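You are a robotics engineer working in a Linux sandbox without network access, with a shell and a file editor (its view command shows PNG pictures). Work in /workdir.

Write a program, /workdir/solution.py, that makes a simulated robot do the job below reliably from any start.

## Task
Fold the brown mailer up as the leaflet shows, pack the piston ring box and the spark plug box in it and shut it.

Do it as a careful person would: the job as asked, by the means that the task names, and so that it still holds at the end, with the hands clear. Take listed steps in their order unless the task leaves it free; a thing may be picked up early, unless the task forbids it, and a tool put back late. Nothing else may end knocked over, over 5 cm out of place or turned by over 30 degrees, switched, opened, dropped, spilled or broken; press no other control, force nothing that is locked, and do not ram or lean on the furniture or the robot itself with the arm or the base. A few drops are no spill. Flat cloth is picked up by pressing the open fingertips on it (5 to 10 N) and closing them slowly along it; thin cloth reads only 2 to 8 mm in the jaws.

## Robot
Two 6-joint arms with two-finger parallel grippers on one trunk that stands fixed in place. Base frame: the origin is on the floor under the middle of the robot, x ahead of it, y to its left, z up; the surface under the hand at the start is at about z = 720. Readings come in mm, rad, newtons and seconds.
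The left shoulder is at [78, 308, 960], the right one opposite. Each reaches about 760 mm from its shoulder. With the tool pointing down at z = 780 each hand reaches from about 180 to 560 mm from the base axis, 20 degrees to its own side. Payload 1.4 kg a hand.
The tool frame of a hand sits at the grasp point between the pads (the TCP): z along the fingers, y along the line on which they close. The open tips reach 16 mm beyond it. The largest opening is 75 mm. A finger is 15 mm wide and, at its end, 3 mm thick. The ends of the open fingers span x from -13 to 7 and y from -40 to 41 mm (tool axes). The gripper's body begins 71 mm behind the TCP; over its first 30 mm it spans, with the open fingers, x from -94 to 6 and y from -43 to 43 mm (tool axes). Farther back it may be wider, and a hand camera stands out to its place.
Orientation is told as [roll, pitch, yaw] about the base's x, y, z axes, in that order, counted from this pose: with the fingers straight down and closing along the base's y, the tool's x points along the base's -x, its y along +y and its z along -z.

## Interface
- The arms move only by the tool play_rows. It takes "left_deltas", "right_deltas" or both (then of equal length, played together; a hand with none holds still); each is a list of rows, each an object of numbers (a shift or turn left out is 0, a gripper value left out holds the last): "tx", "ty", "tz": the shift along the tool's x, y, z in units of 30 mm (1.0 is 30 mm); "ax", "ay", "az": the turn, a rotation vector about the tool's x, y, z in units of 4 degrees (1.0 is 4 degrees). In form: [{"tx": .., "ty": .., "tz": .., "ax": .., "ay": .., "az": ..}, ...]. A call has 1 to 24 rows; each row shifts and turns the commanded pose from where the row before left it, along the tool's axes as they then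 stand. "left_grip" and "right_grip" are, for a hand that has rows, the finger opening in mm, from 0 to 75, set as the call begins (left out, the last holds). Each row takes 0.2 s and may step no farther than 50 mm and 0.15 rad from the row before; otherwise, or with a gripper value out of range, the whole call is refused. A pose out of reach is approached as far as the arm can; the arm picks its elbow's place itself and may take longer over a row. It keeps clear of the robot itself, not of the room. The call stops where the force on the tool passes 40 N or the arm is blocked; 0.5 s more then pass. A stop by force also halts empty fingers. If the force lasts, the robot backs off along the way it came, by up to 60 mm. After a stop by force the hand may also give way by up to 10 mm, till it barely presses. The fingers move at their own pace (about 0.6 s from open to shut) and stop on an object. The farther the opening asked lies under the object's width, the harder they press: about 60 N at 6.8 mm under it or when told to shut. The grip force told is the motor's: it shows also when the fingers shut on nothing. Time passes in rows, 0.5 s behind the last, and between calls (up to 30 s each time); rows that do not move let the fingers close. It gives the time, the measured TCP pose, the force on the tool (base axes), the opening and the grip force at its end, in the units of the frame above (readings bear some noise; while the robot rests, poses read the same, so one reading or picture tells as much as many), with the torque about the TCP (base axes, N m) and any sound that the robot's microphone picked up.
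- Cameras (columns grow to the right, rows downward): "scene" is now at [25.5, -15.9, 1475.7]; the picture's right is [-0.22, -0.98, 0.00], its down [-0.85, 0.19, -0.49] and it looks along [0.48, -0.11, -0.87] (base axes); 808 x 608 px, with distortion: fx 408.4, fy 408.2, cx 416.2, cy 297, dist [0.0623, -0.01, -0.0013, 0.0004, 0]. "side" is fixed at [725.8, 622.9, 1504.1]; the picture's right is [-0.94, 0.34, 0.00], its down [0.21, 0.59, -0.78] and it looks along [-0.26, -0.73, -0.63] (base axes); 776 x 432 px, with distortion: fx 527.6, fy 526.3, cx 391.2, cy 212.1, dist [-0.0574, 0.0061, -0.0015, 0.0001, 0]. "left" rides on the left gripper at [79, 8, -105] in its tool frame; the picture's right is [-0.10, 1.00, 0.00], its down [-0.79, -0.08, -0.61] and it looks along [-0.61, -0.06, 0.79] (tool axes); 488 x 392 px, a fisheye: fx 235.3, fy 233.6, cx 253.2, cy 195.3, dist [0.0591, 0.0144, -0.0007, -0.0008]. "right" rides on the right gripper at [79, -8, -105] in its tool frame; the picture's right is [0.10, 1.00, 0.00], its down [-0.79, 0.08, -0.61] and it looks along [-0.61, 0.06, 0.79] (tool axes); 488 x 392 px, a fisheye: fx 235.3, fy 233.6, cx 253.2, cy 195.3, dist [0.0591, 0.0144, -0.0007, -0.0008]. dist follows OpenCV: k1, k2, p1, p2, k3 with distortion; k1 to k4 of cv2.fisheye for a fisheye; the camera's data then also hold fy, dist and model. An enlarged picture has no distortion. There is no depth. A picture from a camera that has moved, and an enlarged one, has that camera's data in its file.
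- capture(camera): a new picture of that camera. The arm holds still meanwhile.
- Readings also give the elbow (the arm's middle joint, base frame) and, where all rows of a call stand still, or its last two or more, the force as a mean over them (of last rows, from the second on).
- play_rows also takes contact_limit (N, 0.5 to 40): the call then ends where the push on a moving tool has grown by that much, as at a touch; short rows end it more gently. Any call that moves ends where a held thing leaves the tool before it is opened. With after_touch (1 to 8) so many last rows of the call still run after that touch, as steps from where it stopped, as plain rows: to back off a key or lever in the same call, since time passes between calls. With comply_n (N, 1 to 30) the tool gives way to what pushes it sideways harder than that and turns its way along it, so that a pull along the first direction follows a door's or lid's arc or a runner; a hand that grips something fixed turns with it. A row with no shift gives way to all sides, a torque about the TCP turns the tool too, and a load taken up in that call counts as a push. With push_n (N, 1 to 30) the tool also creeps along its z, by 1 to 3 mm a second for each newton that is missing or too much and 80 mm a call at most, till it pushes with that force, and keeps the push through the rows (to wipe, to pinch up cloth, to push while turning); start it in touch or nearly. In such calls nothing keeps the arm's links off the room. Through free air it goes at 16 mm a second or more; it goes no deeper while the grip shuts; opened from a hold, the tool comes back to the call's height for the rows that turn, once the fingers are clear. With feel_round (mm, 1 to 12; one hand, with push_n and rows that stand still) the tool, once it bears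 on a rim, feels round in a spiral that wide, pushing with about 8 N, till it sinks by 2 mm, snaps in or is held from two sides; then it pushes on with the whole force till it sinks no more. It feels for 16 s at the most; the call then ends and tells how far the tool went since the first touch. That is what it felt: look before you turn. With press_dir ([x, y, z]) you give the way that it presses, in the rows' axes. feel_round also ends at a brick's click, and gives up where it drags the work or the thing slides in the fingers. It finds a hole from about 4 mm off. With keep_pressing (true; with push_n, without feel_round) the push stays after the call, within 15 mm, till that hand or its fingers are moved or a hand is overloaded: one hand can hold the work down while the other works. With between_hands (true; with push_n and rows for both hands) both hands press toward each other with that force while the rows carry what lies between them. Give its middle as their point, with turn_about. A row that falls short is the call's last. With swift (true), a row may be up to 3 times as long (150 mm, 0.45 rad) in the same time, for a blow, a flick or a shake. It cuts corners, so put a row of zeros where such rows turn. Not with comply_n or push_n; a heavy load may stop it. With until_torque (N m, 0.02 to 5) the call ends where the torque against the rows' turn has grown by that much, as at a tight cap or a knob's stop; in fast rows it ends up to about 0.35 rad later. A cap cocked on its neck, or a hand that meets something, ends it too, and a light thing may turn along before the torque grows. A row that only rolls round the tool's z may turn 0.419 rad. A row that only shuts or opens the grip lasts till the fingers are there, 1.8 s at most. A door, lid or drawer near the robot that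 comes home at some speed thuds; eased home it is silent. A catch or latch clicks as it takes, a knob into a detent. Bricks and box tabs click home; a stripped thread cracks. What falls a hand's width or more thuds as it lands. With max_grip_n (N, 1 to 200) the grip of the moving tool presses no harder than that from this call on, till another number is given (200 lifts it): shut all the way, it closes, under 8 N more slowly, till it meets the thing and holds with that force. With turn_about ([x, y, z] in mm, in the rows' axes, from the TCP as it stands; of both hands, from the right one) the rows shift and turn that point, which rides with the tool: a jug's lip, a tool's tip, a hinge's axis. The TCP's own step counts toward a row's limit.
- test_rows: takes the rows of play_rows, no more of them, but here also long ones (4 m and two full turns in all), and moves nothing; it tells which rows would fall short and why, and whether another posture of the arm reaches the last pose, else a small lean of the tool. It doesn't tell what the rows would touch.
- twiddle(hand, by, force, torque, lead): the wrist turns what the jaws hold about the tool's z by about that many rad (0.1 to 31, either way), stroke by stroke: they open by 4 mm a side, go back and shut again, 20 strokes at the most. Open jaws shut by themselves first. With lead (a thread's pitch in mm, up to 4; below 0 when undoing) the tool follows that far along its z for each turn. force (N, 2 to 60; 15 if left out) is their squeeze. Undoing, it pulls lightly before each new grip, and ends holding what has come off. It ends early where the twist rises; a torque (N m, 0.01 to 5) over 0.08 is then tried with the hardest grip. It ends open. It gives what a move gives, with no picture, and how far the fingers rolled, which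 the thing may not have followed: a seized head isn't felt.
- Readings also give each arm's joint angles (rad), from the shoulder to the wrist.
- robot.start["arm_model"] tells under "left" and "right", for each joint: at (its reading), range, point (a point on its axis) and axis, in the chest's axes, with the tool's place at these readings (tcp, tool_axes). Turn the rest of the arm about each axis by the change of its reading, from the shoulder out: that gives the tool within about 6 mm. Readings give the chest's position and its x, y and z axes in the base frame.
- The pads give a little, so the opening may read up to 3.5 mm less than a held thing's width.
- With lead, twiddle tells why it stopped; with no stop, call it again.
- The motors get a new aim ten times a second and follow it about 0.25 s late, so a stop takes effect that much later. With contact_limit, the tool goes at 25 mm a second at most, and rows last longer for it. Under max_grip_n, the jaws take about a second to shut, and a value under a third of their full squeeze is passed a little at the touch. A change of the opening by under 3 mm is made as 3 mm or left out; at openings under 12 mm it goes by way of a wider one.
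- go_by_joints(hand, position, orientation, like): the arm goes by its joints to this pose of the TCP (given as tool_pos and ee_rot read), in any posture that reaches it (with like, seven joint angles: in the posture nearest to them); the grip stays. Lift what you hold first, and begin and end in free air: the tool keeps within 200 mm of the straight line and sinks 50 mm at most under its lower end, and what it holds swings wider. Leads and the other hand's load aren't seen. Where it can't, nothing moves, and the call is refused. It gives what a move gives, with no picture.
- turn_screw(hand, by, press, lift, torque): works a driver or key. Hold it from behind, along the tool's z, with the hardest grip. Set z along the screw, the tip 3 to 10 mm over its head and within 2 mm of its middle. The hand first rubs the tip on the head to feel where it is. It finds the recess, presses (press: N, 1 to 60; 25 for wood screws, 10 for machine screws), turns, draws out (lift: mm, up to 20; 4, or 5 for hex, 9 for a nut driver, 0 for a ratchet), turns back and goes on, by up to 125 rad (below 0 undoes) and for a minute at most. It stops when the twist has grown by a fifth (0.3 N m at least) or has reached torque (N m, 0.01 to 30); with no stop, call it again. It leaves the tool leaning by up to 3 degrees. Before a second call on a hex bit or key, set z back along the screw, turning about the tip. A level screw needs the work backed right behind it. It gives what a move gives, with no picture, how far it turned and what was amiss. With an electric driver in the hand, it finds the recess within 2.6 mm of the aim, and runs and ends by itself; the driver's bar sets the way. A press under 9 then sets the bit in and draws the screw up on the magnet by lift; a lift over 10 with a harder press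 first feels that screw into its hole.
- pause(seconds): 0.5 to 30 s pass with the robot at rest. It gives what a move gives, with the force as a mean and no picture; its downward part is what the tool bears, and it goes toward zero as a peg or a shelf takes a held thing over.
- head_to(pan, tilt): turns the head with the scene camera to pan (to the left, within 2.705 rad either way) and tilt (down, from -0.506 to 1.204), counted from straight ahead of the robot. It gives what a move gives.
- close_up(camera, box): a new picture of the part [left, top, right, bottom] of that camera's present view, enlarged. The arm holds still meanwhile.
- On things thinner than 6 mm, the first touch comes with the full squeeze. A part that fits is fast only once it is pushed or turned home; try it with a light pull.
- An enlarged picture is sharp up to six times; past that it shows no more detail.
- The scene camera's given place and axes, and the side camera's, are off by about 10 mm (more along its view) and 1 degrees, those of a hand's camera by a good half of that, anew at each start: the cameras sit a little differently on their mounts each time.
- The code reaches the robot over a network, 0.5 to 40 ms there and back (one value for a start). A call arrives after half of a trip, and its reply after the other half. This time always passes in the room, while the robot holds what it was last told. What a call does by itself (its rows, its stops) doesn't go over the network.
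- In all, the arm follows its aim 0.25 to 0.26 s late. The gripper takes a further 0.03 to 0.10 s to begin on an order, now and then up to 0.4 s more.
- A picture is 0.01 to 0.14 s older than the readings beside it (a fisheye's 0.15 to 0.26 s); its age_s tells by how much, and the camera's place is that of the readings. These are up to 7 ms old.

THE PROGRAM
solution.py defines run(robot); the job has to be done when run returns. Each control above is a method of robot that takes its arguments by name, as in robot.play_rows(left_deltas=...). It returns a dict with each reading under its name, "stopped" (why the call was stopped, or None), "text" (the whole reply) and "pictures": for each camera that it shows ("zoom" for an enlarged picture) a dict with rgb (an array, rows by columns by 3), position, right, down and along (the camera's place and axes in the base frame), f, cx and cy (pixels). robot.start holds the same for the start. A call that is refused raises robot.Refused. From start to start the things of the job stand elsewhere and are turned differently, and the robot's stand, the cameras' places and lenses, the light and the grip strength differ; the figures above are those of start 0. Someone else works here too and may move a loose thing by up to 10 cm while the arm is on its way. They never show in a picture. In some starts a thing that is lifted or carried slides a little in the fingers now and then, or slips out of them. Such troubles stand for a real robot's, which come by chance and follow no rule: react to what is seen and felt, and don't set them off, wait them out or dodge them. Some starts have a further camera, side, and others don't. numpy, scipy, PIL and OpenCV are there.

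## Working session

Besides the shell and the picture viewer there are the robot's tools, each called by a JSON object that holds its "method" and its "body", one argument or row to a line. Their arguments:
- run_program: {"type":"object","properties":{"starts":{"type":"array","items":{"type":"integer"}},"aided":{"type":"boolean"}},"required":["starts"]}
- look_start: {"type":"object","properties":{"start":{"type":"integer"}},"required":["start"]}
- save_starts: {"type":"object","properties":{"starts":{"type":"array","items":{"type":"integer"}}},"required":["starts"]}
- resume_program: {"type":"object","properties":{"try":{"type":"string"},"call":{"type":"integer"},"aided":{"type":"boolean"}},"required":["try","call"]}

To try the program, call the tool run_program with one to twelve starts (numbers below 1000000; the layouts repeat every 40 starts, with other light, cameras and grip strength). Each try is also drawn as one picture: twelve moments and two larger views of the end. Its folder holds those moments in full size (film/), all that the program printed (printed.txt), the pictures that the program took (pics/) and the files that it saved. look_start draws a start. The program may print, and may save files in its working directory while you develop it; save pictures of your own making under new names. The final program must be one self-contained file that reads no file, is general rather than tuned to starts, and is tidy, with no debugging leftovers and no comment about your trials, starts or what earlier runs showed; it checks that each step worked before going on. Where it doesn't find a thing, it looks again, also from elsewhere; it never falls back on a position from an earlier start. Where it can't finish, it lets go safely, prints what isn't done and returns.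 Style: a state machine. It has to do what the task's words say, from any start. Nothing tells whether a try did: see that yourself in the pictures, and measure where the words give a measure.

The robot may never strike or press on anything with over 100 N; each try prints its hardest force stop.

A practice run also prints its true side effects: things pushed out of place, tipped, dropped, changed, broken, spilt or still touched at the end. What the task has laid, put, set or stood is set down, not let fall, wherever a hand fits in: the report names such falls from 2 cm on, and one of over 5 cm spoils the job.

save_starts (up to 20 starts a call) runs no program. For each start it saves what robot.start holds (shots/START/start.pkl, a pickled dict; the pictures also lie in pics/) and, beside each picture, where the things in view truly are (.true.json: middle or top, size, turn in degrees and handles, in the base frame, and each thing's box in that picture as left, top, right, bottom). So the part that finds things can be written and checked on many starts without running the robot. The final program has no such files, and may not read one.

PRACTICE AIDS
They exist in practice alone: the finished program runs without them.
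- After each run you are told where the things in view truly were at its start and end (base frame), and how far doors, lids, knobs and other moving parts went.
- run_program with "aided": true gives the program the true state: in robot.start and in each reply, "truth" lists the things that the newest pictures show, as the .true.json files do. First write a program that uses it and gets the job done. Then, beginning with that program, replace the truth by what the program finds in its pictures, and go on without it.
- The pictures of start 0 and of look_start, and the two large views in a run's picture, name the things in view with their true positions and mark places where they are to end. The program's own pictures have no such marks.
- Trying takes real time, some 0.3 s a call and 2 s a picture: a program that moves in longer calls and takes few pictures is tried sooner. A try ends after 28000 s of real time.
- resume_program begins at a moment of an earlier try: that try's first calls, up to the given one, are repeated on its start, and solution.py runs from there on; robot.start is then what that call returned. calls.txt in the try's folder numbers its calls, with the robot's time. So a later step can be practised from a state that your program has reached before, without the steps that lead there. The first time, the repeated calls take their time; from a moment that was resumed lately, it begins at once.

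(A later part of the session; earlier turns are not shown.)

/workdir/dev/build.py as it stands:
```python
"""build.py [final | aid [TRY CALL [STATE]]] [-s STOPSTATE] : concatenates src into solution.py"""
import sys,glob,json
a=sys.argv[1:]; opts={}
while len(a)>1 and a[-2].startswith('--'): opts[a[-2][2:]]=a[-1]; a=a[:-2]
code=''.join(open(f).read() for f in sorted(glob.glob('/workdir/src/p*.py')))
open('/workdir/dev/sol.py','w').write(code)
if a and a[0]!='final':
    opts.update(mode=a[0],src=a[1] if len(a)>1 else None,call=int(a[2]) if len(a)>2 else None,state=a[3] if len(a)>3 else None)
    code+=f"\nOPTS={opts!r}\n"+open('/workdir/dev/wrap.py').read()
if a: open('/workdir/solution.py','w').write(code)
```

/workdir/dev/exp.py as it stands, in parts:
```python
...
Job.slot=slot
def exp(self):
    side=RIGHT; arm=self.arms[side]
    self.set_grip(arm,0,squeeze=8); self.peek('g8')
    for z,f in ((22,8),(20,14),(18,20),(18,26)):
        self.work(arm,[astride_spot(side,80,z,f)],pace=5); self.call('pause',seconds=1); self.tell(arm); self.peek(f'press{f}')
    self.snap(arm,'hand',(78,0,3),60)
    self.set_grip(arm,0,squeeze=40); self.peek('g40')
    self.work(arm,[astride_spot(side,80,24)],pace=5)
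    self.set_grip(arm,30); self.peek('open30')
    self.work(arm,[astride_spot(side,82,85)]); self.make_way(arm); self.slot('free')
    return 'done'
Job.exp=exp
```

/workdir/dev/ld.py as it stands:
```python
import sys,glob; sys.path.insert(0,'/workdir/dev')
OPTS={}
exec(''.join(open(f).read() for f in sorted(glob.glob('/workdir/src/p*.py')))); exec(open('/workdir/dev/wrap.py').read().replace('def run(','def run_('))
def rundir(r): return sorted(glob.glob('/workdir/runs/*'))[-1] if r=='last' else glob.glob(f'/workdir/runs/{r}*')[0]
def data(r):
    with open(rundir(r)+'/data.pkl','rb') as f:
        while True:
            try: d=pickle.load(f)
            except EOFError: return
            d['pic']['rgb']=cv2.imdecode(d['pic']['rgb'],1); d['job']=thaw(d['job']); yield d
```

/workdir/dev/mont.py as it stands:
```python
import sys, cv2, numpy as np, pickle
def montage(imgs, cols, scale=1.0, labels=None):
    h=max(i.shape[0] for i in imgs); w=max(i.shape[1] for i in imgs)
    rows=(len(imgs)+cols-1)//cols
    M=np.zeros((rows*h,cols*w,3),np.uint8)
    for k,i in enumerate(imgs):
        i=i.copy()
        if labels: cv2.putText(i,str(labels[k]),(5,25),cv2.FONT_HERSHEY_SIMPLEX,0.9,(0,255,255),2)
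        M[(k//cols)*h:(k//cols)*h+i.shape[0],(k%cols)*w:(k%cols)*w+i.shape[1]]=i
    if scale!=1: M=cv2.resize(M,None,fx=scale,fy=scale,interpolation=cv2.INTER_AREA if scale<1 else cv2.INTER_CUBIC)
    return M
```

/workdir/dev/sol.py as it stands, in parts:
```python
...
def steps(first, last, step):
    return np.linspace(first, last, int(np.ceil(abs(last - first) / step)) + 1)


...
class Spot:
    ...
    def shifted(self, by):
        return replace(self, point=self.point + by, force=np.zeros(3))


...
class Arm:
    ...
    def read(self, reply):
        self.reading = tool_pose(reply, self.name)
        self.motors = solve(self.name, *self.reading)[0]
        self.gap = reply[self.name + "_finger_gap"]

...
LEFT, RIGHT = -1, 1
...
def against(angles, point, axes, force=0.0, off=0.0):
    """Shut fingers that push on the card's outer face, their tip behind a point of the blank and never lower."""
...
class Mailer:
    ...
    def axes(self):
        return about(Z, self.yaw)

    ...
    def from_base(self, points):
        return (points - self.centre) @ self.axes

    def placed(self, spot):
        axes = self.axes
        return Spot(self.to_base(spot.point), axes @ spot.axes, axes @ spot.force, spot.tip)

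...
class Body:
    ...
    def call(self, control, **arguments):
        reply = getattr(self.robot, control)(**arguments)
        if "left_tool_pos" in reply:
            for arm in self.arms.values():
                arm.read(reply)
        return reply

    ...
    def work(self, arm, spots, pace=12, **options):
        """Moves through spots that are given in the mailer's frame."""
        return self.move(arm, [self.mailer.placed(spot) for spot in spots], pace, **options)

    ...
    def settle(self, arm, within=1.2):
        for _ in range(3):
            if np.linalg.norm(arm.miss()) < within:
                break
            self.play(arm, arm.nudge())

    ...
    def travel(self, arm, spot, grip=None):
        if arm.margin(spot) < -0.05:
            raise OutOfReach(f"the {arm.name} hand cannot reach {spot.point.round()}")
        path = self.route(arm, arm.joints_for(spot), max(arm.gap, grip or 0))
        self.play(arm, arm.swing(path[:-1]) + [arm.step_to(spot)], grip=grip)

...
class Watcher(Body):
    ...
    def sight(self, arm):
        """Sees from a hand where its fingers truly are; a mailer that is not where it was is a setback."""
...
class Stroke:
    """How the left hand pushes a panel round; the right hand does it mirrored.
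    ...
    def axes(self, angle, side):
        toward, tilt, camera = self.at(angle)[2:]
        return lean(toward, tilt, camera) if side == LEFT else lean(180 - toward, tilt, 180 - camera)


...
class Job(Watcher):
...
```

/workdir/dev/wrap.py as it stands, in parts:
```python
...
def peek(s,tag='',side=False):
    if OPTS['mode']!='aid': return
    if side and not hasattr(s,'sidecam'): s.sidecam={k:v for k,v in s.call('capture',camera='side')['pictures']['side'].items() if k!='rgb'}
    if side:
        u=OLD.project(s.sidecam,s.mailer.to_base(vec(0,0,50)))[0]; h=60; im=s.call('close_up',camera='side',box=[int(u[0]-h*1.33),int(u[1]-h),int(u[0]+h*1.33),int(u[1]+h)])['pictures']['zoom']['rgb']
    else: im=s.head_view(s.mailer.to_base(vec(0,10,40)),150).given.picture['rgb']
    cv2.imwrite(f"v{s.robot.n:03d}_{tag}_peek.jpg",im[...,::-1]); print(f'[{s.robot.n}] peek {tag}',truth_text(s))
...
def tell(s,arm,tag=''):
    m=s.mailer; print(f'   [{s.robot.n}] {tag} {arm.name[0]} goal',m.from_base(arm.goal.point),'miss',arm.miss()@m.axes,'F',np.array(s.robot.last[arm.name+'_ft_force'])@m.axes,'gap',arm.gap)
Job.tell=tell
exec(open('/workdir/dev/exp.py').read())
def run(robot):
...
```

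View /workdir/start0/pics/000_scene.png

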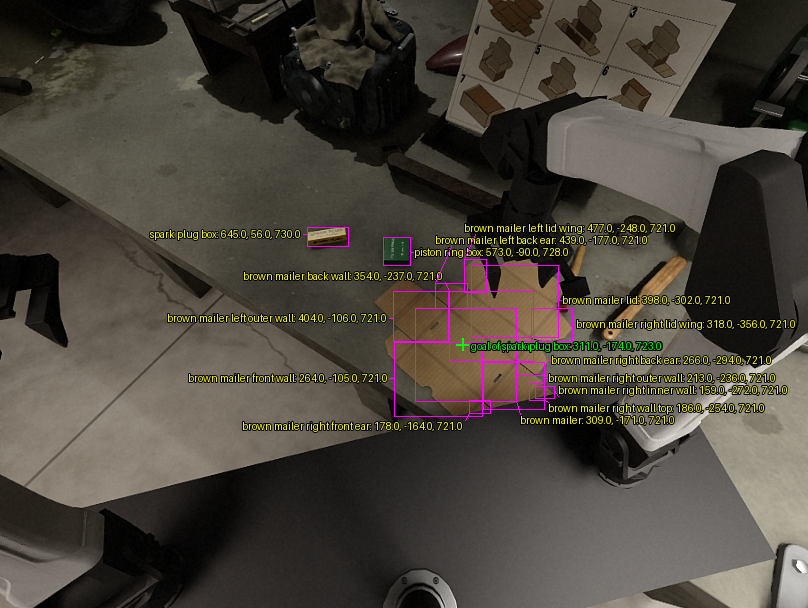

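```bash
cd /workdir; python3 dev/see.py 055 'v271*,v274*,v279*,v281*' 2; cat dev/see.py; cat runs/055*/printed.txt | tail -40; cat runs/057*/printed.txt | tail -20
```

```text
import sys,glob,os; sys.path.insert(0,'/workdir/dev')
from mont import *
run=sorted(glob.glob('/workdir/runs/*'))[-1] if sys.argv[1]=='last' else glob.glob(f'/workdir/runs/{sys.argv[1]}*')[0]
pat=sys.argv[2] if len(sys.argv)>2 else ''
F=[f for f in sorted(glob.glob(run+'/v*.jpg')) if any(p in os.path.basename(f) for p in pat.split(','))]
if len(sys.argv)>4: F=eval('F['+sys.argv[4]+']')
cols=int(sys.argv[3]) if len(sys.argv)>3 else 3
imgs=[cv2.imread(f) for f in F]
imgs=[cv2.resize(i,(640,int(640*i.shape[0]/i.shape[1])),interpolation=cv2.INTER_AREA) for i in imgs]
imgs=[(255*(i/255.)**0.7).astype(np.uint8) for i in imgs]
M=montage(imgs,cols,1,[os.path.basename(f)[1:-4] for f in F])
k=min(1,1600/M.shape[1],1300/M.shape[0])
cv2.imwrite('/workdir/view/a.png',cv2.resize(M,None,fx=k,fy=k,interpolation=cv2.INTER_AREA)); print(run,len(F))
== [245] hold_left
   [255] hold l goal [-50.7 -56.4  27. ] miss [ 0.4 -1.2 -2. ] F [ 0.4 -0.8 19.4] gap 2.2
[256] peek hold box 388,21,1 -92 t0 | F=88 B=81 lfe=84 lbe=86 rfe=83 rbe=82
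== [256] raise_right
[261] peek tipped box 390,26,19 -92 t11 | F=87 B=81 lfe=84 lbe=86 lo=9 rfe=83
[265] peek under box 393,23,1 -91 t0 | F=88 B=81 lfe=84 lbe=86 rfe=83 rbe=82 ro=10 rt=6 ri=5
   [267] raised r goal [ 81.4 -24.  123.4] miss [0.8 1.7 1.3] F [ 2.1 -1.7 -0.3] gap 0.0
[269] peek raised box 393,23,1 -91 t0 | F=88 B=80 lfe=84 lbe=86 rfe=89 rbe=89 ro=88 rt=6 ri=5
== [269] roll_right
[271] peek t78 box 393,23,0 -91 t0 | F=88 B=80 lfe=84 lbe=86 rfe=90 rbe=90 ro=90 rt=68 ri=18
   [273] astride r goal [ 63. -18.  28.] miss [-0.7  2.4  5.7] F [-1.1  1.3  1.7] gap 51.9
[274] peek astride box 393,23,1 -91 t0 | F=88 B=81 lfe=84 lbe=86 rfe=90 rbe=90 ro=90 rt=69 ri=77
   [275] closing r goal [ 66.5 -18.   28. ] miss [4.2 3.3 6.3] F [-2.6  0.6 -1.1] gap 42.1
   [276] closing r goal [ 71.5 -18.   28. ] miss [6.4 3.3 4.9] F [-2.5 -0.6 -0.4] gap 32.2
   [277] closing r goal [ 76.5 -18.   28. ] miss [5.5 3.4 5.1] F [-3.4  0.8 -0.2] gap 22.3
   [278] closing r goal [ 80.5 -18.   28. ] miss [7.  3.6 4.3] F [-2.3  0.9 -1.3] gap 14.6
[279] peek closed box 393,23,1 -91 t0 | F=88 B=81 lfe=84 lbe=86 rfe=89 rbe=89 ro=90 rt=70 ri=105
   [280] squeezed r goal [ 80.5 -18.   28. ] miss [5.7 3.8 4.3] F [-2.4  0.4  1.1] gap 8.7
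[281] peek squeezed box 393,23,1 -91 t0 | F=88 B=81 lfe=84 lbe=86 rfe=90 rbe=90 ro=90 rt=70 ri=111
== [281] exp
[283] peek g8 box 393,23,1 -91 t0 | F=88 B=81 lfe=84 lbe=86 rfe=90 rbe=90 ro=90 rt=69 ri=111
   [285]  r goal [ 80. -18.  22.] miss [ 6.6  1.7 -4. ] F [ 0.3 -0.8 13.6] gap 8.7
[286] peek press8 box 393,23,0 -91 t0 | F=88 B=81 lfe=84 lbe=86 rfe=90 rbe=90 ro=90 rt=69 ri=111
   [288]  r goal [ 80. -18.  20.] miss [ 7.   0.8 -6.6] F [ 0.4 -1.3 21.9] gap 8.7
[289] peek press14 box 393,23,0 -91 t0 | F=88 B=81 lfe=84 lbe=86 rfe=90 rbe=90 ro=90 rt=70 ri=110
   [291]  r goal [ 80. -18.  18.] miss [ 5.1  3.6 -4.3] F [ 0.2 -1.6 26.7] gap 8.7
[292] peek press20 box 393,23,0 -91 t0 | F=88 B=81 lfe=84 lbe=86 rfe=90 rbe=90 ro=90 rt=70 ri=110
   [293] TEXT right hand out of reach, approached as far as the arm can: row 3 (row 3: the arm would meet the robot's body; short by 5.0 mm and 0.017 rad)
setback at exp: a row fell shortTraceback (most recent call last):
  File "/workdir/dev/see.py", line 11, in <module>
    M=montage(imgs,cols,1,[os.path.basename(f)[1:-4] for f in F])
  File "/workdir/dev/mont.py", line 3, in montage
    h=max(i.shape[0] for i in imgs); w=max(i.shape[1] for i in imgs)
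ValueError: max() iterable argument is empty
```

```bash
cd /workdir; python3 dev/see.py 055 'v271,v274,v279,v281' 2
```

```text
/workdir/runs/055_start5 4
```

View /workdir/view/a.png

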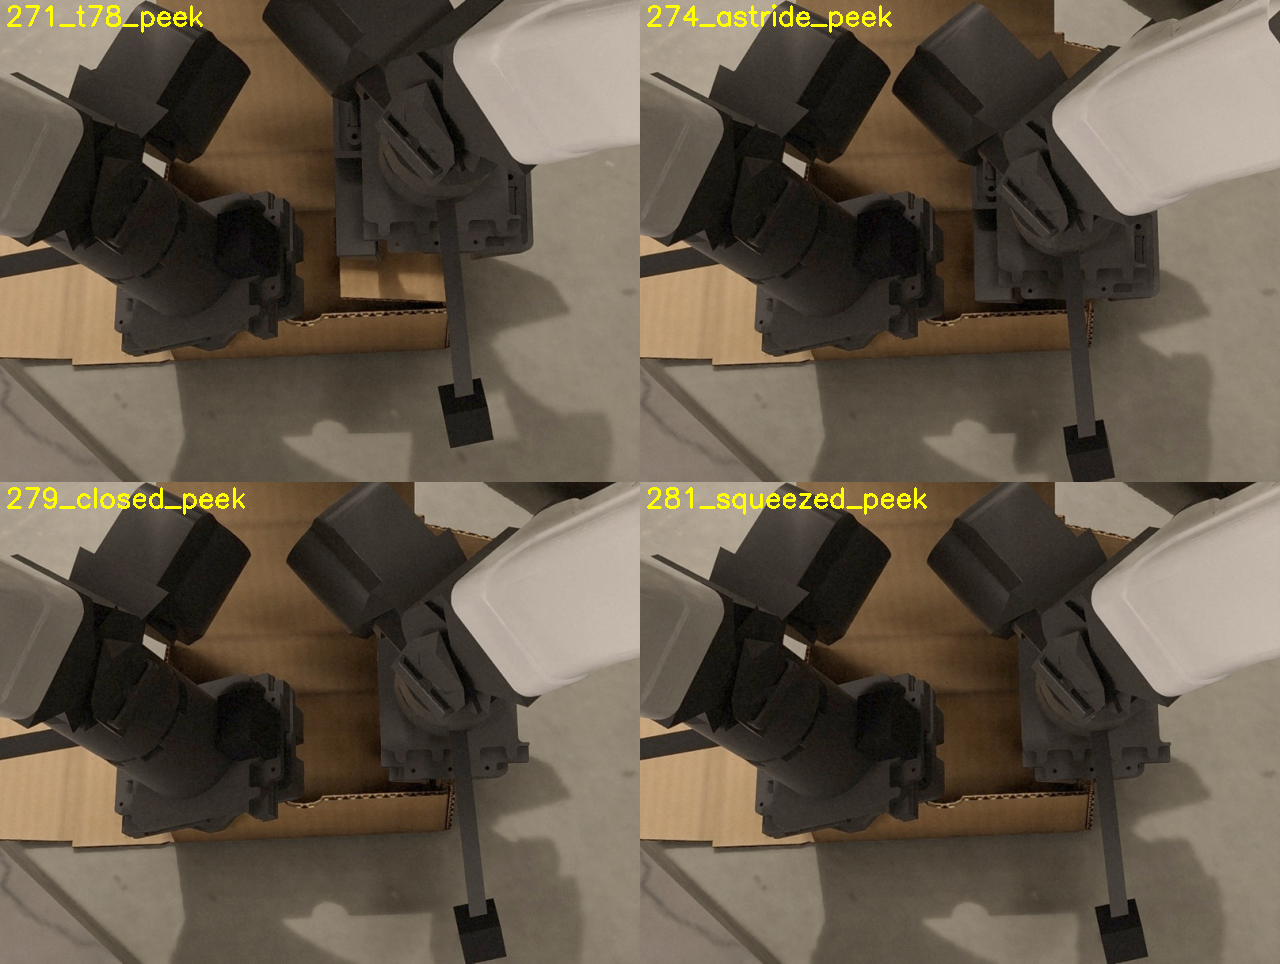

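```bash
cd /workdir; for r in 052 053 054 056; do echo "--- $r"; cat runs/${r}*/printed.txt | cut -c1-170 | head -30; done; grep -n "def hold" -A16 runs/053*/solution.py | head -60; ls runs | awk -F_ '{print $2}' | sort | uniq -c; cat dev/chk.py
```

```text
--- 052
== [256] exp
[264] snap landed box 396,20,1 -91 t0 | F=84 B=83 lfe=90 lbe=86 rfe=83
   [264] landed r goal [212.1 -26.    0. ] miss [-0.2 -4.7  1.2] F [ 1.5 -0.4  6. ] gap 39.9
[267] snap pushed box 396,20,1 -91 t0 | F=85 B=83 lfe=90 lbe=86 rfe=83
   [267] pushed r goal [207.6 -26.    0. ] miss [-2.9 -3.9  2.1] F [2.4 0.  1.2] gap 40.3
[270] snap a0 box 395,20,1 -91 t0 | F=85 B=83 lfe=90 lbe=86 rfe=83
   [270] a0 r goal [207.6 -26.    0.4] miss [-2.9 -2.8  2.6] F [ 3.6 -1.1 -0.4] gap 40.2
[273] snap a1.5 box 395,20,1 -91 t0 | F=85 B=83 lfe=90 lbe=86 rfe=83
   [273] a1.5 r goal [207.6 -26.    3.6] miss [-2.3 -2.   0.3] F [ 3.6  1.  -1.7] gap 40.3
[276] snap a3 box 395,20,1 -91 t0 | F=85 B=83 lfe=90 lbe=86 rfe=83 ro=3
   [276] a3 r goal [207.5 -26.    6.8] miss [-2.6 -1.9  1. ] F [ 2.8  0.6 -0.7] gap 40.3
[279] snap a6 box 395,21,1 -91 t0 | F=85 B=83 lfe=90 lbe=86 rfe=83 ro=5 rt=4 ri=4
   [279] a6 r goal [207.  -26.   13.2] miss [-1.7 -2.5 -0.8] F [ 2.6  3.  -1.7] gap 40.3
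[282] snap a12 box 395,21,1 -91 t0 | F=85 B=83 lfe=90 lbe=86 rfe=83 ro=8 rt=6 ri=6
   [282] a12 r goal [205.  -26.   25.8] miss [-1.2 -2.6  0.7] F [ 3.2 -0.1 -0.5] gap 40.2
[285] snap a20 box 395,21,1 -91 t0 | F=85 lfe=90 lbe=86 rfe=83 rbe=82
   [285] a20 r goal [200.3 -26.   42.2] miss [ 9.6 -1.7 -1.5] F [ 0.7  0.3 -0.8] gap 40.0
--- 053
== [256] raise_right
[261] peek tipped box 396,22,18 -91 t11 | F=84 B=83 lfe=91 lbe=86 lo=12
[264] peek under box 396,20,2 -91 t1 | F=92 B=83 lfe=89 lbe=86 rfe=83 ro=10 rt=6 ri=5
   [266] raised r goal [ 81.4 -24.  123.4] miss [-0.   2.   1.3] F [ 3.  -1.9  0.7] gap 0.0
[268] peek raised box 396,20,1 -91 t0 | F=93 lfe=89 lbe=86 rfe=89 rbe=89 ro=90 rt=6 ri=5
== [268] roll_right
   [269] 45 r goal [ 55.9 -18.   94.4] miss [0.5 1.  1.8] F [ 2.9 -1.3  1.1] gap 52.1
[270] peek t45 box 396,20,0 -91 t0 | F=93 lfe=89 lbe=86 rfe=90 rbe=90 ro=90 rt=36 ri=13
   [274] 90 r goal [ 40.4 -18.   65. ] miss [-1.   0.5  1.1] F [-1.4  1.7  0.2] gap 52.1
[275] peek t90 box 396,20,0 -91 t0 | F=93 lfe=89 lbe=86 rfe=90 rbe=90 ro=90 rt=71 ri=19
   [276] astride r goal [ 63. -18.  28.] miss [ -2.9   0.5 -33.2] F [ 8.3 -7.1 27.2] gap 51.5
[277] peek astride box 396,20,0 -91 t0 | F=93 lfe=89 lbe=86 rfe=90 rbe=90 ro=90 rt=70 ri=22
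   [278] closing r goal [ 66.5 -18.   28. ] miss [  4.2   0.4 -31.5] F [ 2.7 -6.4 20.8] gap 42.6
   [279] closing r goal [ 71.5 -18.   28. ] miss [  6.5  -0.5 -32. ] F [ 1.  -5.9 20.1] gap 33.0
   [280] closing r goal [ 76.5 -18.   28. ] miss [  8.   -1.4 -32.6] F [ 2.4 -5.6 19.1] gap 22.8
   [281] closing r goal [ 80.5 -18.   28. ] miss [  8.6  -2.3 -32.5] F [ 1.  -5.8 21.2] gap 14.6
[282] peek closed box 396,20,0 -91 t0 | F=93 lfe=89 lbe=86 rfe=90 rbe=89 ro=90 rt=73 ri=19
   [283] squeezed r goal [ 80.5 -18.   28. ] miss [  7.7  -4.2 -32.6] F [ 2.2 -6.3 19.9] gap 0.0
[284] peek squeezed box 396,20,0 -91 t0 | F=93 lfe=89 lbe=86 rfe=90 rbe=89 ro=89 rt=78 ri=14
--- 054
== [268] roll_right
[273] peek t78 box 396,20,0 -91 t0 | F=93 lfe=84 lbe=86 rfe=90 rbe=90 ro=90 rt=69 ri=12
   [278] astride r goal [ 63. -18.  28.] miss [ -1.7  -0.9 -33.6] F [ 6.1 -7.2 27.5] gap 51.7
[279] peek astride box 397,23,0 -91 t0 | F=93 B=81 lfe=84 lbe=86 rfe=90 rbe=90 ro=90 rt=69 ri=24
   [280] closing r goal [ 66.5 -18.   28. ] miss [  6.2  -1.1 -31.2] F [ 2.2 -5.9 19.6] gap 42.0
   [281] closing r goal [ 71.5 -18.   28. ] miss [ 11.2  -4.9 -32.1] F [ 1.2 -5.4 19.2] gap 32.2
   [282] closing r goal [ 76.5 -18.   28. ] miss [ 14.6  -9.  -32.7] F [ 0.6 -4.7 18.4] gap 22.5
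   [283] closing r goal [ 80.5 -18.   28. ] miss [ 17.5 -12.7 -32.8] F [ 0.3 -4.1 16.7] gap 15.0
[284] peek closed box 407,31,0 -90 t0 | F=93 B=81 lfe=84 lbe=86 rfe=90 rbe=89 ro=90 rt=71 ri=20
   [285] squeezed r goal [ 80.5 -18.   28. ] miss [ 17.2 -16.8 -33. ] F [ 1.4 -2.6 14.9] gap 0.0
[286] peek squeezed box 410,34,0 -90 t0 | F=92 B=81 lfe=84 lbe=86 rfe=89 rbe=89 ro=89 rt=77 ri=15
--- 056
== [281] exp
[284] peek open16 box 393,23,1 -91 t0 | F=88 B=81 lfe=84 lbe=86 rfe=89 rbe=89 ro=90 rt=67 ri=109
[286] peek open30 box 393,23,1 -91 t0 | F=88 B=81 lfe=84 lbe=86 rfe=89 rbe=89 ro=89 rt=63 ri=104
[288] peek up box 393,23,1 -91 t0 | F=88 B=81 lfe=84 lbe=86 rfe=85 rbe=82 ro=52 rt=40 ri=66
[290] peek above box 393,23,0 -91 t0 | F=88 lfe=84 lbe=86 rfe=84 rbe=82 ro=51 rt=40 ri=68
   [291]  r goal [81. -0. 62.] miss [ 0.2  0.6 -5.2] F [-0.2 -1.4 12.7] gap 0.0
[292] peek press4 box 393,23,0 -91 t0 | F=88 B=81 lfe=84 lbe=86 rfe=84 rbe=82 ro=49 rt=44 ri=75
   [293]  r goal [81. -0. 62.] miss [ 0.1 -0.8 -6.2] F [ 2.1 -2.  17.1] gap 0.0
[294] peek press10 box 393,23,0 -91 t0 | F=88 B=81 lfe=84 lbe=86 rfe=84 rbe=82 ro=48 rt=44 ri=75
   [295]  r goal [81. -0. 62.] miss [-1.1  0.3 -5.4] F [ 1.8 -0.  23.1] gap 0.0
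[296] peek press18 box 393,23,0 -91 t0 | F=88 lfe=84 lbe=86 rfe=84 rbe=78 ro=47 rt=44 ri=76
[299] peek free box 393,23,1 -91 t0 | F=88 B=82 lfe=84 lbe=86 rfe=84 rt=40 ri=66
1584:        def hold(angle, depth=26.0):
1585-            return self.ear_hold(wall, LEFT, angle, 33, np.interp(angle, [10, 45, 88], [0, 21, 38]), depth)
1586-
1587-        arm, end = self.arms[LEFT], 1 if wall == "back wall" else -1
1588-        ear = sided(LEFT, wall.replace("wall", "ear"))
1589-        self.pin(RIGHT, standing(vec(0, 5 * end, CARD), lean(150, 28, 0)), 0, 20)
1590-        if self.mailer.angles[ear] < 10:
1591-            self.lift_ear(arm, ear, (-128.4, end * 75))
1592-        gap, axes = 30, self.ear_hold(wall, LEFT, 0, 30, 0).axes
1593-        under = [Spot(vec(x, end * 79, z), axes, tip=pad(axes, gap, -Z)) for x, z in ((-150, 22), (-136, 4.5), (-112, 4.5))]
1594-        self.travel(arm, self.mailer.placed(under[0]), grip=gap)
1595-        self.sight(arm)
1596-        self.work(arm, under[1:2])
1597-        self.settle(arm)
1598-        self.work(arm, under[2:] + [hold(0)], pace=6)
1599-        self.set_grip(arm, 2)
1600-        self.work(arm, [hold(angle) for angle in steps(0, 90, 6)], pace=8)
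--
1647:    def hold(self, side):
1648-        """One hand takes the mailer by a side and presses it on the bench."""
1649-        arm = self.arms[side]
1650-        self.unpin()
1651-        self.make_way(self.other(arm))
1652-        self.travel(arm, self.mailer.placed(astride_spot(side, 83, 85)), grip=40)
1653-        self.sight(arm)
1654-        self.work(arm, [astride_spot(side, 83, 30)])
1655-        self.settle(arm)
1656-        self.set_grip(arm, 0, squeeze=30)
1657-        self.work(arm, [astride_spot(side, 83, 30, 12)])
1658-        self.tell(arm, "hold")
1659-        self.pinning = side
1660-
1661:    def hold_left(self):
1662-        self.hold(LEFT)
1663-        self.peek("hold")
1664-        return "raise_right"
1665-
1666-    def raise_side(self, side):
1667-        arm, holder = self.arms[side], self.arms[-side]
1668-        under = shovel_spot(side, 15).shifted(0 * Z)
1669-        self.travel(arm, self.mailer.placed(under.shifted(45 * side * X + 25 * Z)), grip=0)
1670-        self.sight(arm)
1671-        self.work(arm, [under.shifted(40 * side * X)])
1672-        self.work(holder, [tipped(astride_spot(-side, 83, 30, 3), -side, angle) for angle in (0, 3, 6, 9, 11)])
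1673-        self.peek("tipped")
1674-        self.work(arm, [under])
1675-        self.work(holder, [tipped(astride_spot(-side, 83, 30, 3), -side, angle) for angle in (8, 4, 0)] + [astride_spot(-side, 83, 30, 14)])
1676-        self.peek("under")
1677-        self.work(arm, [shovel_spot(side, angle) for angle in steps(15, 92, 6)], pace=12)
      2 start0
      1 start10
      2 start2
     15 start23
     34 start5
      2 start6
from ld import *
POSES=[Mailer(vec(385,29,720),-110),Mailer(vec(388,-60,720),-110),Mailer(vec(400,0,720),-90),Mailer(vec(450,0,720),-90),Mailer(vec(400,-50,720),-125)]
def ang(**k): return {**dict.fromkeys(NAMES[1:],0.),**{LONG[a]:v for a,v in k.items()}}
POSES=[Mailer(vec(400,20,720),-90),Mailer(vec(400,-80,720),-90),Mailer(vec(400,45,720),-90),Mailer(vec(440,0,720),-90)]
def balls_in(side,spot,gap,m):
    "true and commanded balls, margin"
    name='left' if side<0 else 'right'; s=m.placed(spot); q,mg=solve(name,s.tcp,s.axes); P,A=links(name,q)[2:]
    load=np.cross(A,(s.point-P)/1000)@s.force; qc=q+load*(FLEX+1/GAINS); mg=min(mg,(qc-LOW).min(),(HIGH-qc).min())
    lim=np.r_[qc-LOW,HIGH-qc]; return arm_balls(name,q,gap),arm_balls(name,qc,gap),mg,(lim.argmin()%6+1 if lim.min()<=mg+1e-9 else 'r')
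def chk(tag,side,spot,gap,angles=None,other=None,poses=None):
    out=[]; poses=poses or POSES
    for m in poses:
        b,c,mg,j=balls_in(side,spot,gap,m); t=f"{mg:5.2f}({j}) t{gap_to_trunk(c):4.0f}"
        if other: ob,oc,*_=balls_in(-side,*other,m); t+=f" o{gap_between(b,ob):4.0f}{gap_between(c,oc):4.0f}"
        out.append(t)
    m=replace(poses[0],angles=angles or ang()); b=balls_in(side,spot,gap,m)[0]
    g=m.gaps_to(np.delete(b,[0,9],0)); near=' '.join(f"{OLD.SHORT.get(k,k)}:{v:.0f}" for k,v in sorted(g.items(),key=lambda kv:kv[1])[:3])
    print(f"{tag:14s}",' | '.join(out),'||',near,'z',f"{(b[18:,2]-b[18:,3]).min()-720:.0f}")
def best_pin(side,work,states,gap=75,xs=range(-60,61,15),ys=range(-30,31,15),bonus=lambda x,y:0,top=4,tilts=(20,35,48),cap=30,cams=range(150,391,15)):
    WB=[[np.vstack(x) for x in zip(*[balls_in(-side,s,g,m)[:2] for s,g in work])] for m in POSES]; res=[]
    for cam,tilt,d in product(cams,tilts,(0,-45,45,-90,90)):
        if d and gap>10: continue
        ax=lean(cam+180+d,tilt,cam)
        for x,y in product(xs,ys):
            sp=Spot(vec(x,y,3),ax,-20*Z)
            b=balls_in(side,sp,gap,POSES[0])[0]; pg=min([99]+[v for a in states for k,v in replace(POSES[0],angles=a).gaps_to(b).items() if panel_frames(a)[k][0][2,2]<.99])
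            if pg<3: continue
            og=99; mg=9
            for m,w in zip(POSES,WB):
                b,c,g,_=balls_in(side,sp,gap,m); og=min(og,gap_between(b,w[0]),gap_between(c,w[1]),gap_to_trunk(c)); mg=min(mg,g)
            res.append((min(pg*2.5,og,mg*100,cap)+bonus(x,y)-tilt/100,(x,y),'cam',cam,'tilt',tilt,'d',d,'panel',round(pg),'arm',round(og),'reach',round(mg,2)))
    for r in sorted(res,reverse=True)[:top]: print('   ',round(r[0],1),*r[1:])
def part(i): return 'tip' if i<18 and i%9<4 else 'fing' if i<18 else 'body' if i<27 else 'motor' if i<31 else 'stalk' if i<35 else 'cam' if i==35 else ('j5','j5','wrist','knuckle')[i-36] if i<40 else 'fore'
def why(tag,side,spot,gap,work,angles,m=None):
    m=m or POSES[0]; b,c,mg,j=balls_in(side,spot,gap,m); out=[]
    for s,g in work:
        for mine,o,t in zip((b,c),balls_in(-side,s,g,m),'tc'):
            G=np.linalg.norm(mine[:,None,:3]-o[None,:,:3],axis=2)-mine[:,None,3]-o[None,:,3]; i,k=np.unravel_index(G.argmin(),G.shape); out.append((round(G.min()),t,part(i),part(k),len(out)//2))
    M=replace(m,angles=angles); P=sorted((round(v),OLD.SHORT[k],part(i)) for i in range(len(b)) for k,v in M.gaps_to(b[i:i+1]).items() if panel_frames(angles)[k][0][2,2]<.99)
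    print(tag,f'{mg:.2f}',min(out),P[:3],'z',round((b[18:,2]-b[18:,3]).min()-720))
def search_pin(side,work,states,gap,x0,lo,hi,bonus=lambda x:0,force=16,n=500):
    WB=[[np.vstack(x) for x in zip(*[balls_in(-side,s,g,m)[:2] for s,g in work])] for m in POSES]; rng=np.random.default_rng(0)
    up=[[k for k,f in panel_frames(a).items() if f[0][2,2]<.99] for a in states]
    def f(x):
        sp=Spot(vec(x[0],x[1],3),lean(x[2],x[3],x[4]),-force*Z); b=balls_in(side,sp,gap,POSES[0])[0]; pg=99; og=99; mg=9
        for a,u in zip(states,up):
            g=replace(POSES[0],angles=a).gaps_to(b); pg=min([pg]+[g[k]+5*(k in('lid','tuck flap') or 'wing' in k) for k in u])
        for m,w in zip(POSES,WB):
            b,c,g,_=balls_in(side,sp,gap,m); og=min(og,gap_between(b,w[0]),gap_between(c,w[1]),gap_to_trunk(c)); mg=min(mg,g)
        return min(pg*3,og,mg*100,40)+bonus(x),round(pg),round(og),round(mg,2)
    x=vec(*x0); best=f(x)
    for i in range(n):
        y=np.clip(x+rng.normal(size=5)*[6,4,15,5,15]*rng.choice([.3,1,2]),lo,hi); r=f(y)
        if r[0]>best[0]: x,best=y,r
    print('  x,y,toward,tilt,cam',x.round(),best)
```

```bash
cd /workdir; cat > /tmp/e.py <<'EOF'
import re
s=open('/workdir/dev/exp.py').read()
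s=s[:s.index('def exp(self)')]
s+='''def exp(self):
    side=LEFT; arm=self.arms[side]; hinge='back wall'
    S=Stroke(220,((20,-52,222,35,55,305),(60,-52,222,25,62,295),(100,-52,222,17,64,287),(122,-52,170,10,52,280),(130,-45,100,0,32,272),(140,-45,98,0,22,270),(160,-45,98,0,15,270)))
    def spot(angle,moment=0.,off=0.):
        point=S.point(angle,side); lever=point[1]-50.5
        return against({**self.mailer.angles,hinge:angle},point,S.axes(angle,side),moment/lever,off)
    now=self.mailer.angles[hinge]; first=spot(now,off=10)
    self.travel(arm,self.mailer.placed(first.shifted(-35*first.axes[:,2])),grip=0); self.sight(arm)
    self.work(arm,[first]); self.settle(arm,2.5)
    self.work(arm,[spot(a,150*min(1,(a-now)/40)) for a in steps(now,133,4)],pace=12); self.tell(arm); self.peek('133')
    for a,m in ((140,400),(146,600),(151,800),(155,1000)):
        self.work(arm,[spot(a,m)],pace=6); self.call('pause',seconds=1); self.tell(arm); print(self.mailer.from_base(arm.spot().point)); self.peek(f'm{m}')
    self.call('pause',seconds=15); self.peek('held')
    last=spot(88,off=10)
    self.work(arm,[spot(150,300)]+[spot(a) for a in steps(140,88,5)]+[last,last.shifted(-35*last.axes[:,2])],pace=16)
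    self.peek('free'); self.call('pause',seconds=10); self.peek('free2')
    return 'done'
Job.exp=exp
'''
open('/workdir/dev/exp.py','w').write(s)
EOF
python3 /tmp/e.py; python3 dev/build.py aid 050_start5 168 exp; OMP_NUM_THREADS=1 python3 dev/dry.py -v; head -30 runs/050*/printed.txt
```

```text
== exp
  [169] l n6 reach 0.56 trunk 193 other 264 z 188 [-81.2  84.3 187.6]
  [170] l n3 reach 0.63 trunk 205 other 242 z 172 [-52.   95.2 171.8]
  [171] l n24 reach 0.60 trunk 108 other 208 z 93 [-45.   21.9  41.6]
  [172] l n4 reach 0.70 trunk 129 other 207 z 93 [-45.   21.9  41.6]
  [173] l n3 reach 0.69 trunk 123 other 201 z 97 [-45.   17.9  36.5]
[-44.8  18.5  36.7]
  [174] l n2 reach 0.68 trunk 102 other 202 z 96 [-45.   14.1  32.4]
[-44.7  14.9  32.7]
  [175] l n2 reach 0.65 trunk 91 other 204 z 94 [-45.   11.3  28.7]
[-44.6  12.1  29.1]
  [176] l n3 reach 0.64 trunk 86 other 207 z 92 [-45.    9.4  25.6]
[-44.6  10.2  25.9]
  [177] l n24 reach 0.60 trunk 98 other 201 z 189 [-81.5  66.2 189.2]
  [178] l n4 reach 0.58 trunk 183 other 239 z 189 [-81.5  66.2 189.2]
dry ok 10 calls 0.1 s
== [153] back_wall
   [160] pin r goal [190.   -0.    2.8] miss [-1.9 -2.1  0.9] F [ 0.2  1.3 21.3] gap 65.7
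   [164] pushed l goal [-52.   -8.8  38.5] miss [ -5.7 -16.8 -11.4] F [-1.4  1.9  6.2] gap 0.0
[165] peek pushed box 392,22,1 -91 t0 | F=41 B=139 lid=5 lfe=19 lbe=-4 rbe=-5
[168] LOOK 0.85 box 392,22,1 -91 t0 | B=83 lbe=-2[10]
== [168] front_wall
   [173] pushed l goal [ 20.  -13.5  24.4] miss [-3.7  7.1 -4.3] F [-3.5 -5.7  6.4] gap 0.0
[174] peek pushed box 396,22,1 -92 t0 | F=137 B=83 rfe=-3
[177] LOOK 0.77 box 396,22,1 -92 t0 | F=83 B=83 lfe=1[18]
== [177] left_ears
   [182] pushed l goal [-57.6 -27.8  32.2] miss [1.2 1.3 0.8] F [-1.5 -0.3  0.6] gap 0.0
[183] peek pushed box 396,22,1 -92 t0 | F=77 B=81 lfe=141
[186] LOOK 0.82 box 396,22,1 -92 t0 | F=77 lfe=84
   [192] pushed l goal [-56.8  30.   32.8] miss [ 4.3 -2.5 -0. ] F [-0.8  0.5  0.1] gap 0.0
[193] peek pushed box 396,22,1 -92 t0 | F=77 B=72 lfe=84 lbe=133
[196] LOOK 0.85 box 396,22,1 -92 t0 | F=77 lfe=84 lbe=80
   [200] pushed l goal [-56.5  35.1  35.3] miss [ 1.9 -3.2 -0.1] F [-1.3 -2.1  0.7] gap 0.0
[201] peek pushed box 396,22,1 -92 t0 | F=77 B=66 lfe=84 lbe=144
[204] LOOK 0.86 box 396,22,1 -92 t0 | F=77 lfe=84 lbe=86
== [204] right_ears
   [211] pin l goal [-190.     0.     2.8] miss [ 0.6 -3.6 -3.5] F [-0.7 -0.7 24.2] gap 65.7
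   [217] pushed r goal [ 57.5 -31.6  34.6] miss [-4.9  3.7  2.5] F [2.6 0.2 0.9] gap 0.0
[218] peek pushed box 396,22,1 -91 t0 | F=75 B=66 lfe=84 lbe=86 rfe=140
[221] LOOK 0.86 box 396,22,1 -91 t0 | F=75 lfe=84 lbe=86 rfe=84
   [225] pushed r goal [56.3 39.2 36.6] miss [-4.3  1.7  2.2] F [ 2.6 -1.8  0.1] gap 0.0
[226] peek pushed box 396,22,1 -91 t0 | F=75 B=63 lfe=84 rfe=83 rbe=137
[229] LOOK 0.86 box 396,22,1 -91 t0 | F=75 lfe=84 lbe=86 rfe=83 rbe=82
```

{"method": "resume_program", "body": {
  "try": "050_start5",
  "call": 168,
  "aided": true
}}

```text
start 5: the program ran to its end; ended at 382 s after 25 calls; force stops 0; side effects: spares mailer right inner is still touched; picture: runs/058_start5/film.png
truly, at the start (base frame, mm): brown mailer middle [341.0, -71.0, 721.0], turned -121.0 degrees; piston ring box middle [530.0, 145.0, 728.0], turned -90.0 degrees; brown mailer inside top [344.0, -73.0, 723.0], turned -121.0 degrees; spark plug box middle [362.0, 154.0, 730.0], turned 167.0 degrees; brown mailer right back ear middle [353.0, -201.0, 721.0], turned to 0.0 degrees (shut 90.0, open 0.0); brown mailer right lid wing middle [426.0, -236.0, 721.0], turned to 0.0 degrees (shut 90.0, open 0.0); brown mailer back wall middle [409.0, -113.0, 721.0], turned to -0.0 degrees (shut 90.0, open 0.0); brown mailer lid middle [476.0, -154.0, 721.0], turned to -0.0 degrees (shut 90.0, open 0.0); brown mailer right outer wall middle [280.0, -170.0, 721.0], turned to -0.0 degrees (shut 90.0, open 0.0); brown mailer right wall top middle [263.0, -198.0, 721.0], turned to -0.0 degrees (shut 90.0, open 0.0); brown mailer right inner wall middle [247.0, -225.0, 721.0], turned to -0.0 degrees (shut 90.0, open 0.0); brown mailer tuck flap middle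 [540.0, -193.0, 721.0], turned to -0.0 degrees (shut 90.0, open 0.0); lapping stick middle [350.0, -370.0, 729.0], turned -127.0 degrees; brown mailer left inner wall middle [435.0, 83.0, 721.0], turned to -0.0 degrees (shut 90.0, open 0.0); brown mailer left lid wing middle [526.0, -72.0, 721.0], turned to 0.0 degrees (shut 90.0, open 0.0); brown mailer left back ear middle [462.0, -23.0, 721.0], turned to 0.0 degrees (shut 90.0, open 0.0)
truly, at the end (base frame, mm): brown mailer middle [391.0, 22.0, 722.0], turned -90.0 degrees; piston ring box middle [573.0, 386.0, 728.0], turned 9.0 degrees; brown mailer inside top [395.0, 22.0, 723.0], turned -90.0 degrees; spark plug box middle [625.0, 284.0, 730.0], turned 177.0 degrees; brown mailer right inner wall middle [390.0, -158.0, 721.0], turned to 0.2 degrees (shut 90.0, open 0.0); brown mailer right wall top middle [391.0, -126.0, 721.0], turned to -0.2 degrees (shut 90.0, open 0.0); brown mailer right outer wall middle [391.0, -94.0, 722.0], turned to -0.0 degrees (shut 90.0, open 0.0); brown mailer left lid wing middle [423.0, 118.0, 828.0], turned to -1.1 degrees (shut 90.0, open 0.0); brown mailer tuck flap middle [407.0, 22.0, 901.0], turned to 0.2 degrees (shut 90.0, open 0.0); brown mailer right back ear middle [452.0, -76.0, 752.0], turned to -45.3 degrees (shut 90.0, open 0.0); brown mailer right front ear middle [319.0, -82.0, 739.0], turned to 0.9 degrees (shut 90.0, open 0.0); brown mailer lid middle [422.0, 22.0, 828.0], turned to 0.8 degrees (shut 90.0, open 0.0); brown mailer right lid wing middle [421.0, -74.0, 828.0], turned to 0.0 degrees (shut 90.0, open 0.0); brown mailer left back ear middle [453.0, 120.0, 752.0], turned to -45.3 degrees (shut 90.0, open 0.0); brown mailer back wall middle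 [437.0, 22.0, 751.0], turned to 100.3 degrees (shut 90.0, open 0.0); lapping stick middle [350.0, -370.0, 729.0], turned -127.0 degrees
truly, parts that move: brown mailer right back ear turns from 90 (shut) to 0 (open) degrees: 0 at the start, -78.8 to 0 on the way, -45.3 at the end; brown mailer right lid wing turns from 90 (shut) to 0 (open) degrees: 0 at the start, 0 to 0 on the way, 0 at the end; brown mailer back wall turns from 90 (shut) to 0 (open) degrees: -0 at the start, -0 to 163.1 on the way, 100.3 at the end; brown mailer lid turns from 90 (shut) to 0 (open) degrees: -0 at the start, -0 to 5.1 on the way, 0.8 at the end; brown mailer right outer wall turns from 90 (shut) to 0 (open) degrees: -0 at the start, -0 to 0.4 on the way, -0 at the end; brown mailer right wall top turns from 90 (shut) to 0 (open) degrees: -0 at the start, -0.2 to -0 on the way, -0.2 at the end; brown mailer right inner wall turns from 90 (shut) to 0 (open) degrees: -0 at the start, -0 to 0.2 on the way, 0.2 at the end; brown mailer tuck flap turns from 90 (shut) to 0 (open) degrees: -0 at the start, -0 to 0.2 on the way, 0.2 at the end
== [168] exp
   [173]  l goal [-45.   21.9  41.6] miss [-1.1  5.2 -2.8] F [-0.6 -0.6  2.3] gap 0.0
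[174] peek 133 box 392,22,1 -91 t0 | F=41 B=137 lfe=19 lbe=-3
   [176]  l goal [-45.   17.9  36.5] miss [-0.6  5.5 -3.3] F [-0.9  3.3  6.9] gap 0.0
[-44.4  12.4  39.8]
[177] peek m400 box 392,22,1 -91 t0 | F=41 B=144 lfe=19 lbe=-16 rbe=-15
   [179]  l goal [-45.   14.1  32.4] miss [ 0.1  3.7 -4. ] F [-1.6  6.5 12.4] gap 0.0
[-45.1  10.5  36.5]
[180] peek m600 box 392,22,1 -91 t0 | F=41 B=149 lfe=19 lbe=-29 rbe=-29
   [182]  l goal [-45.   11.3  28.7] miss [-1.7  2.9 -2.9] F [-1.3  8.8 16.5] gap 0.0
[-43.3   8.5  31.7]
[183] peek m800 box 392,22,1 -90 t0 | F=41 B=156 lfe=19 lbe=-52 rbe=-52
   [185]  l goal [-45.    9.4  25.6] miss [0.3 3.9 0.6] F [-1.2  9.  19.7] gap 0.0
[-45.3   5.4  25. ]
[186] peek m1000 box 392,22,0 -90 t0 | F=39 B=163 lfe=15 lbe=-79 rbe=-79
[188] peek held box 392,22,0 -90 t0 | F=39 B=163 lfe=14 lbe=-79 rbe=-79
[191] peek free box 391,22,1 -90 t0 | B=100 lbe=-45 rbe=-45
[193] peek free2 box 391,22,1 -90 t0 | B=100 lbe=-45 rbe=-45
```

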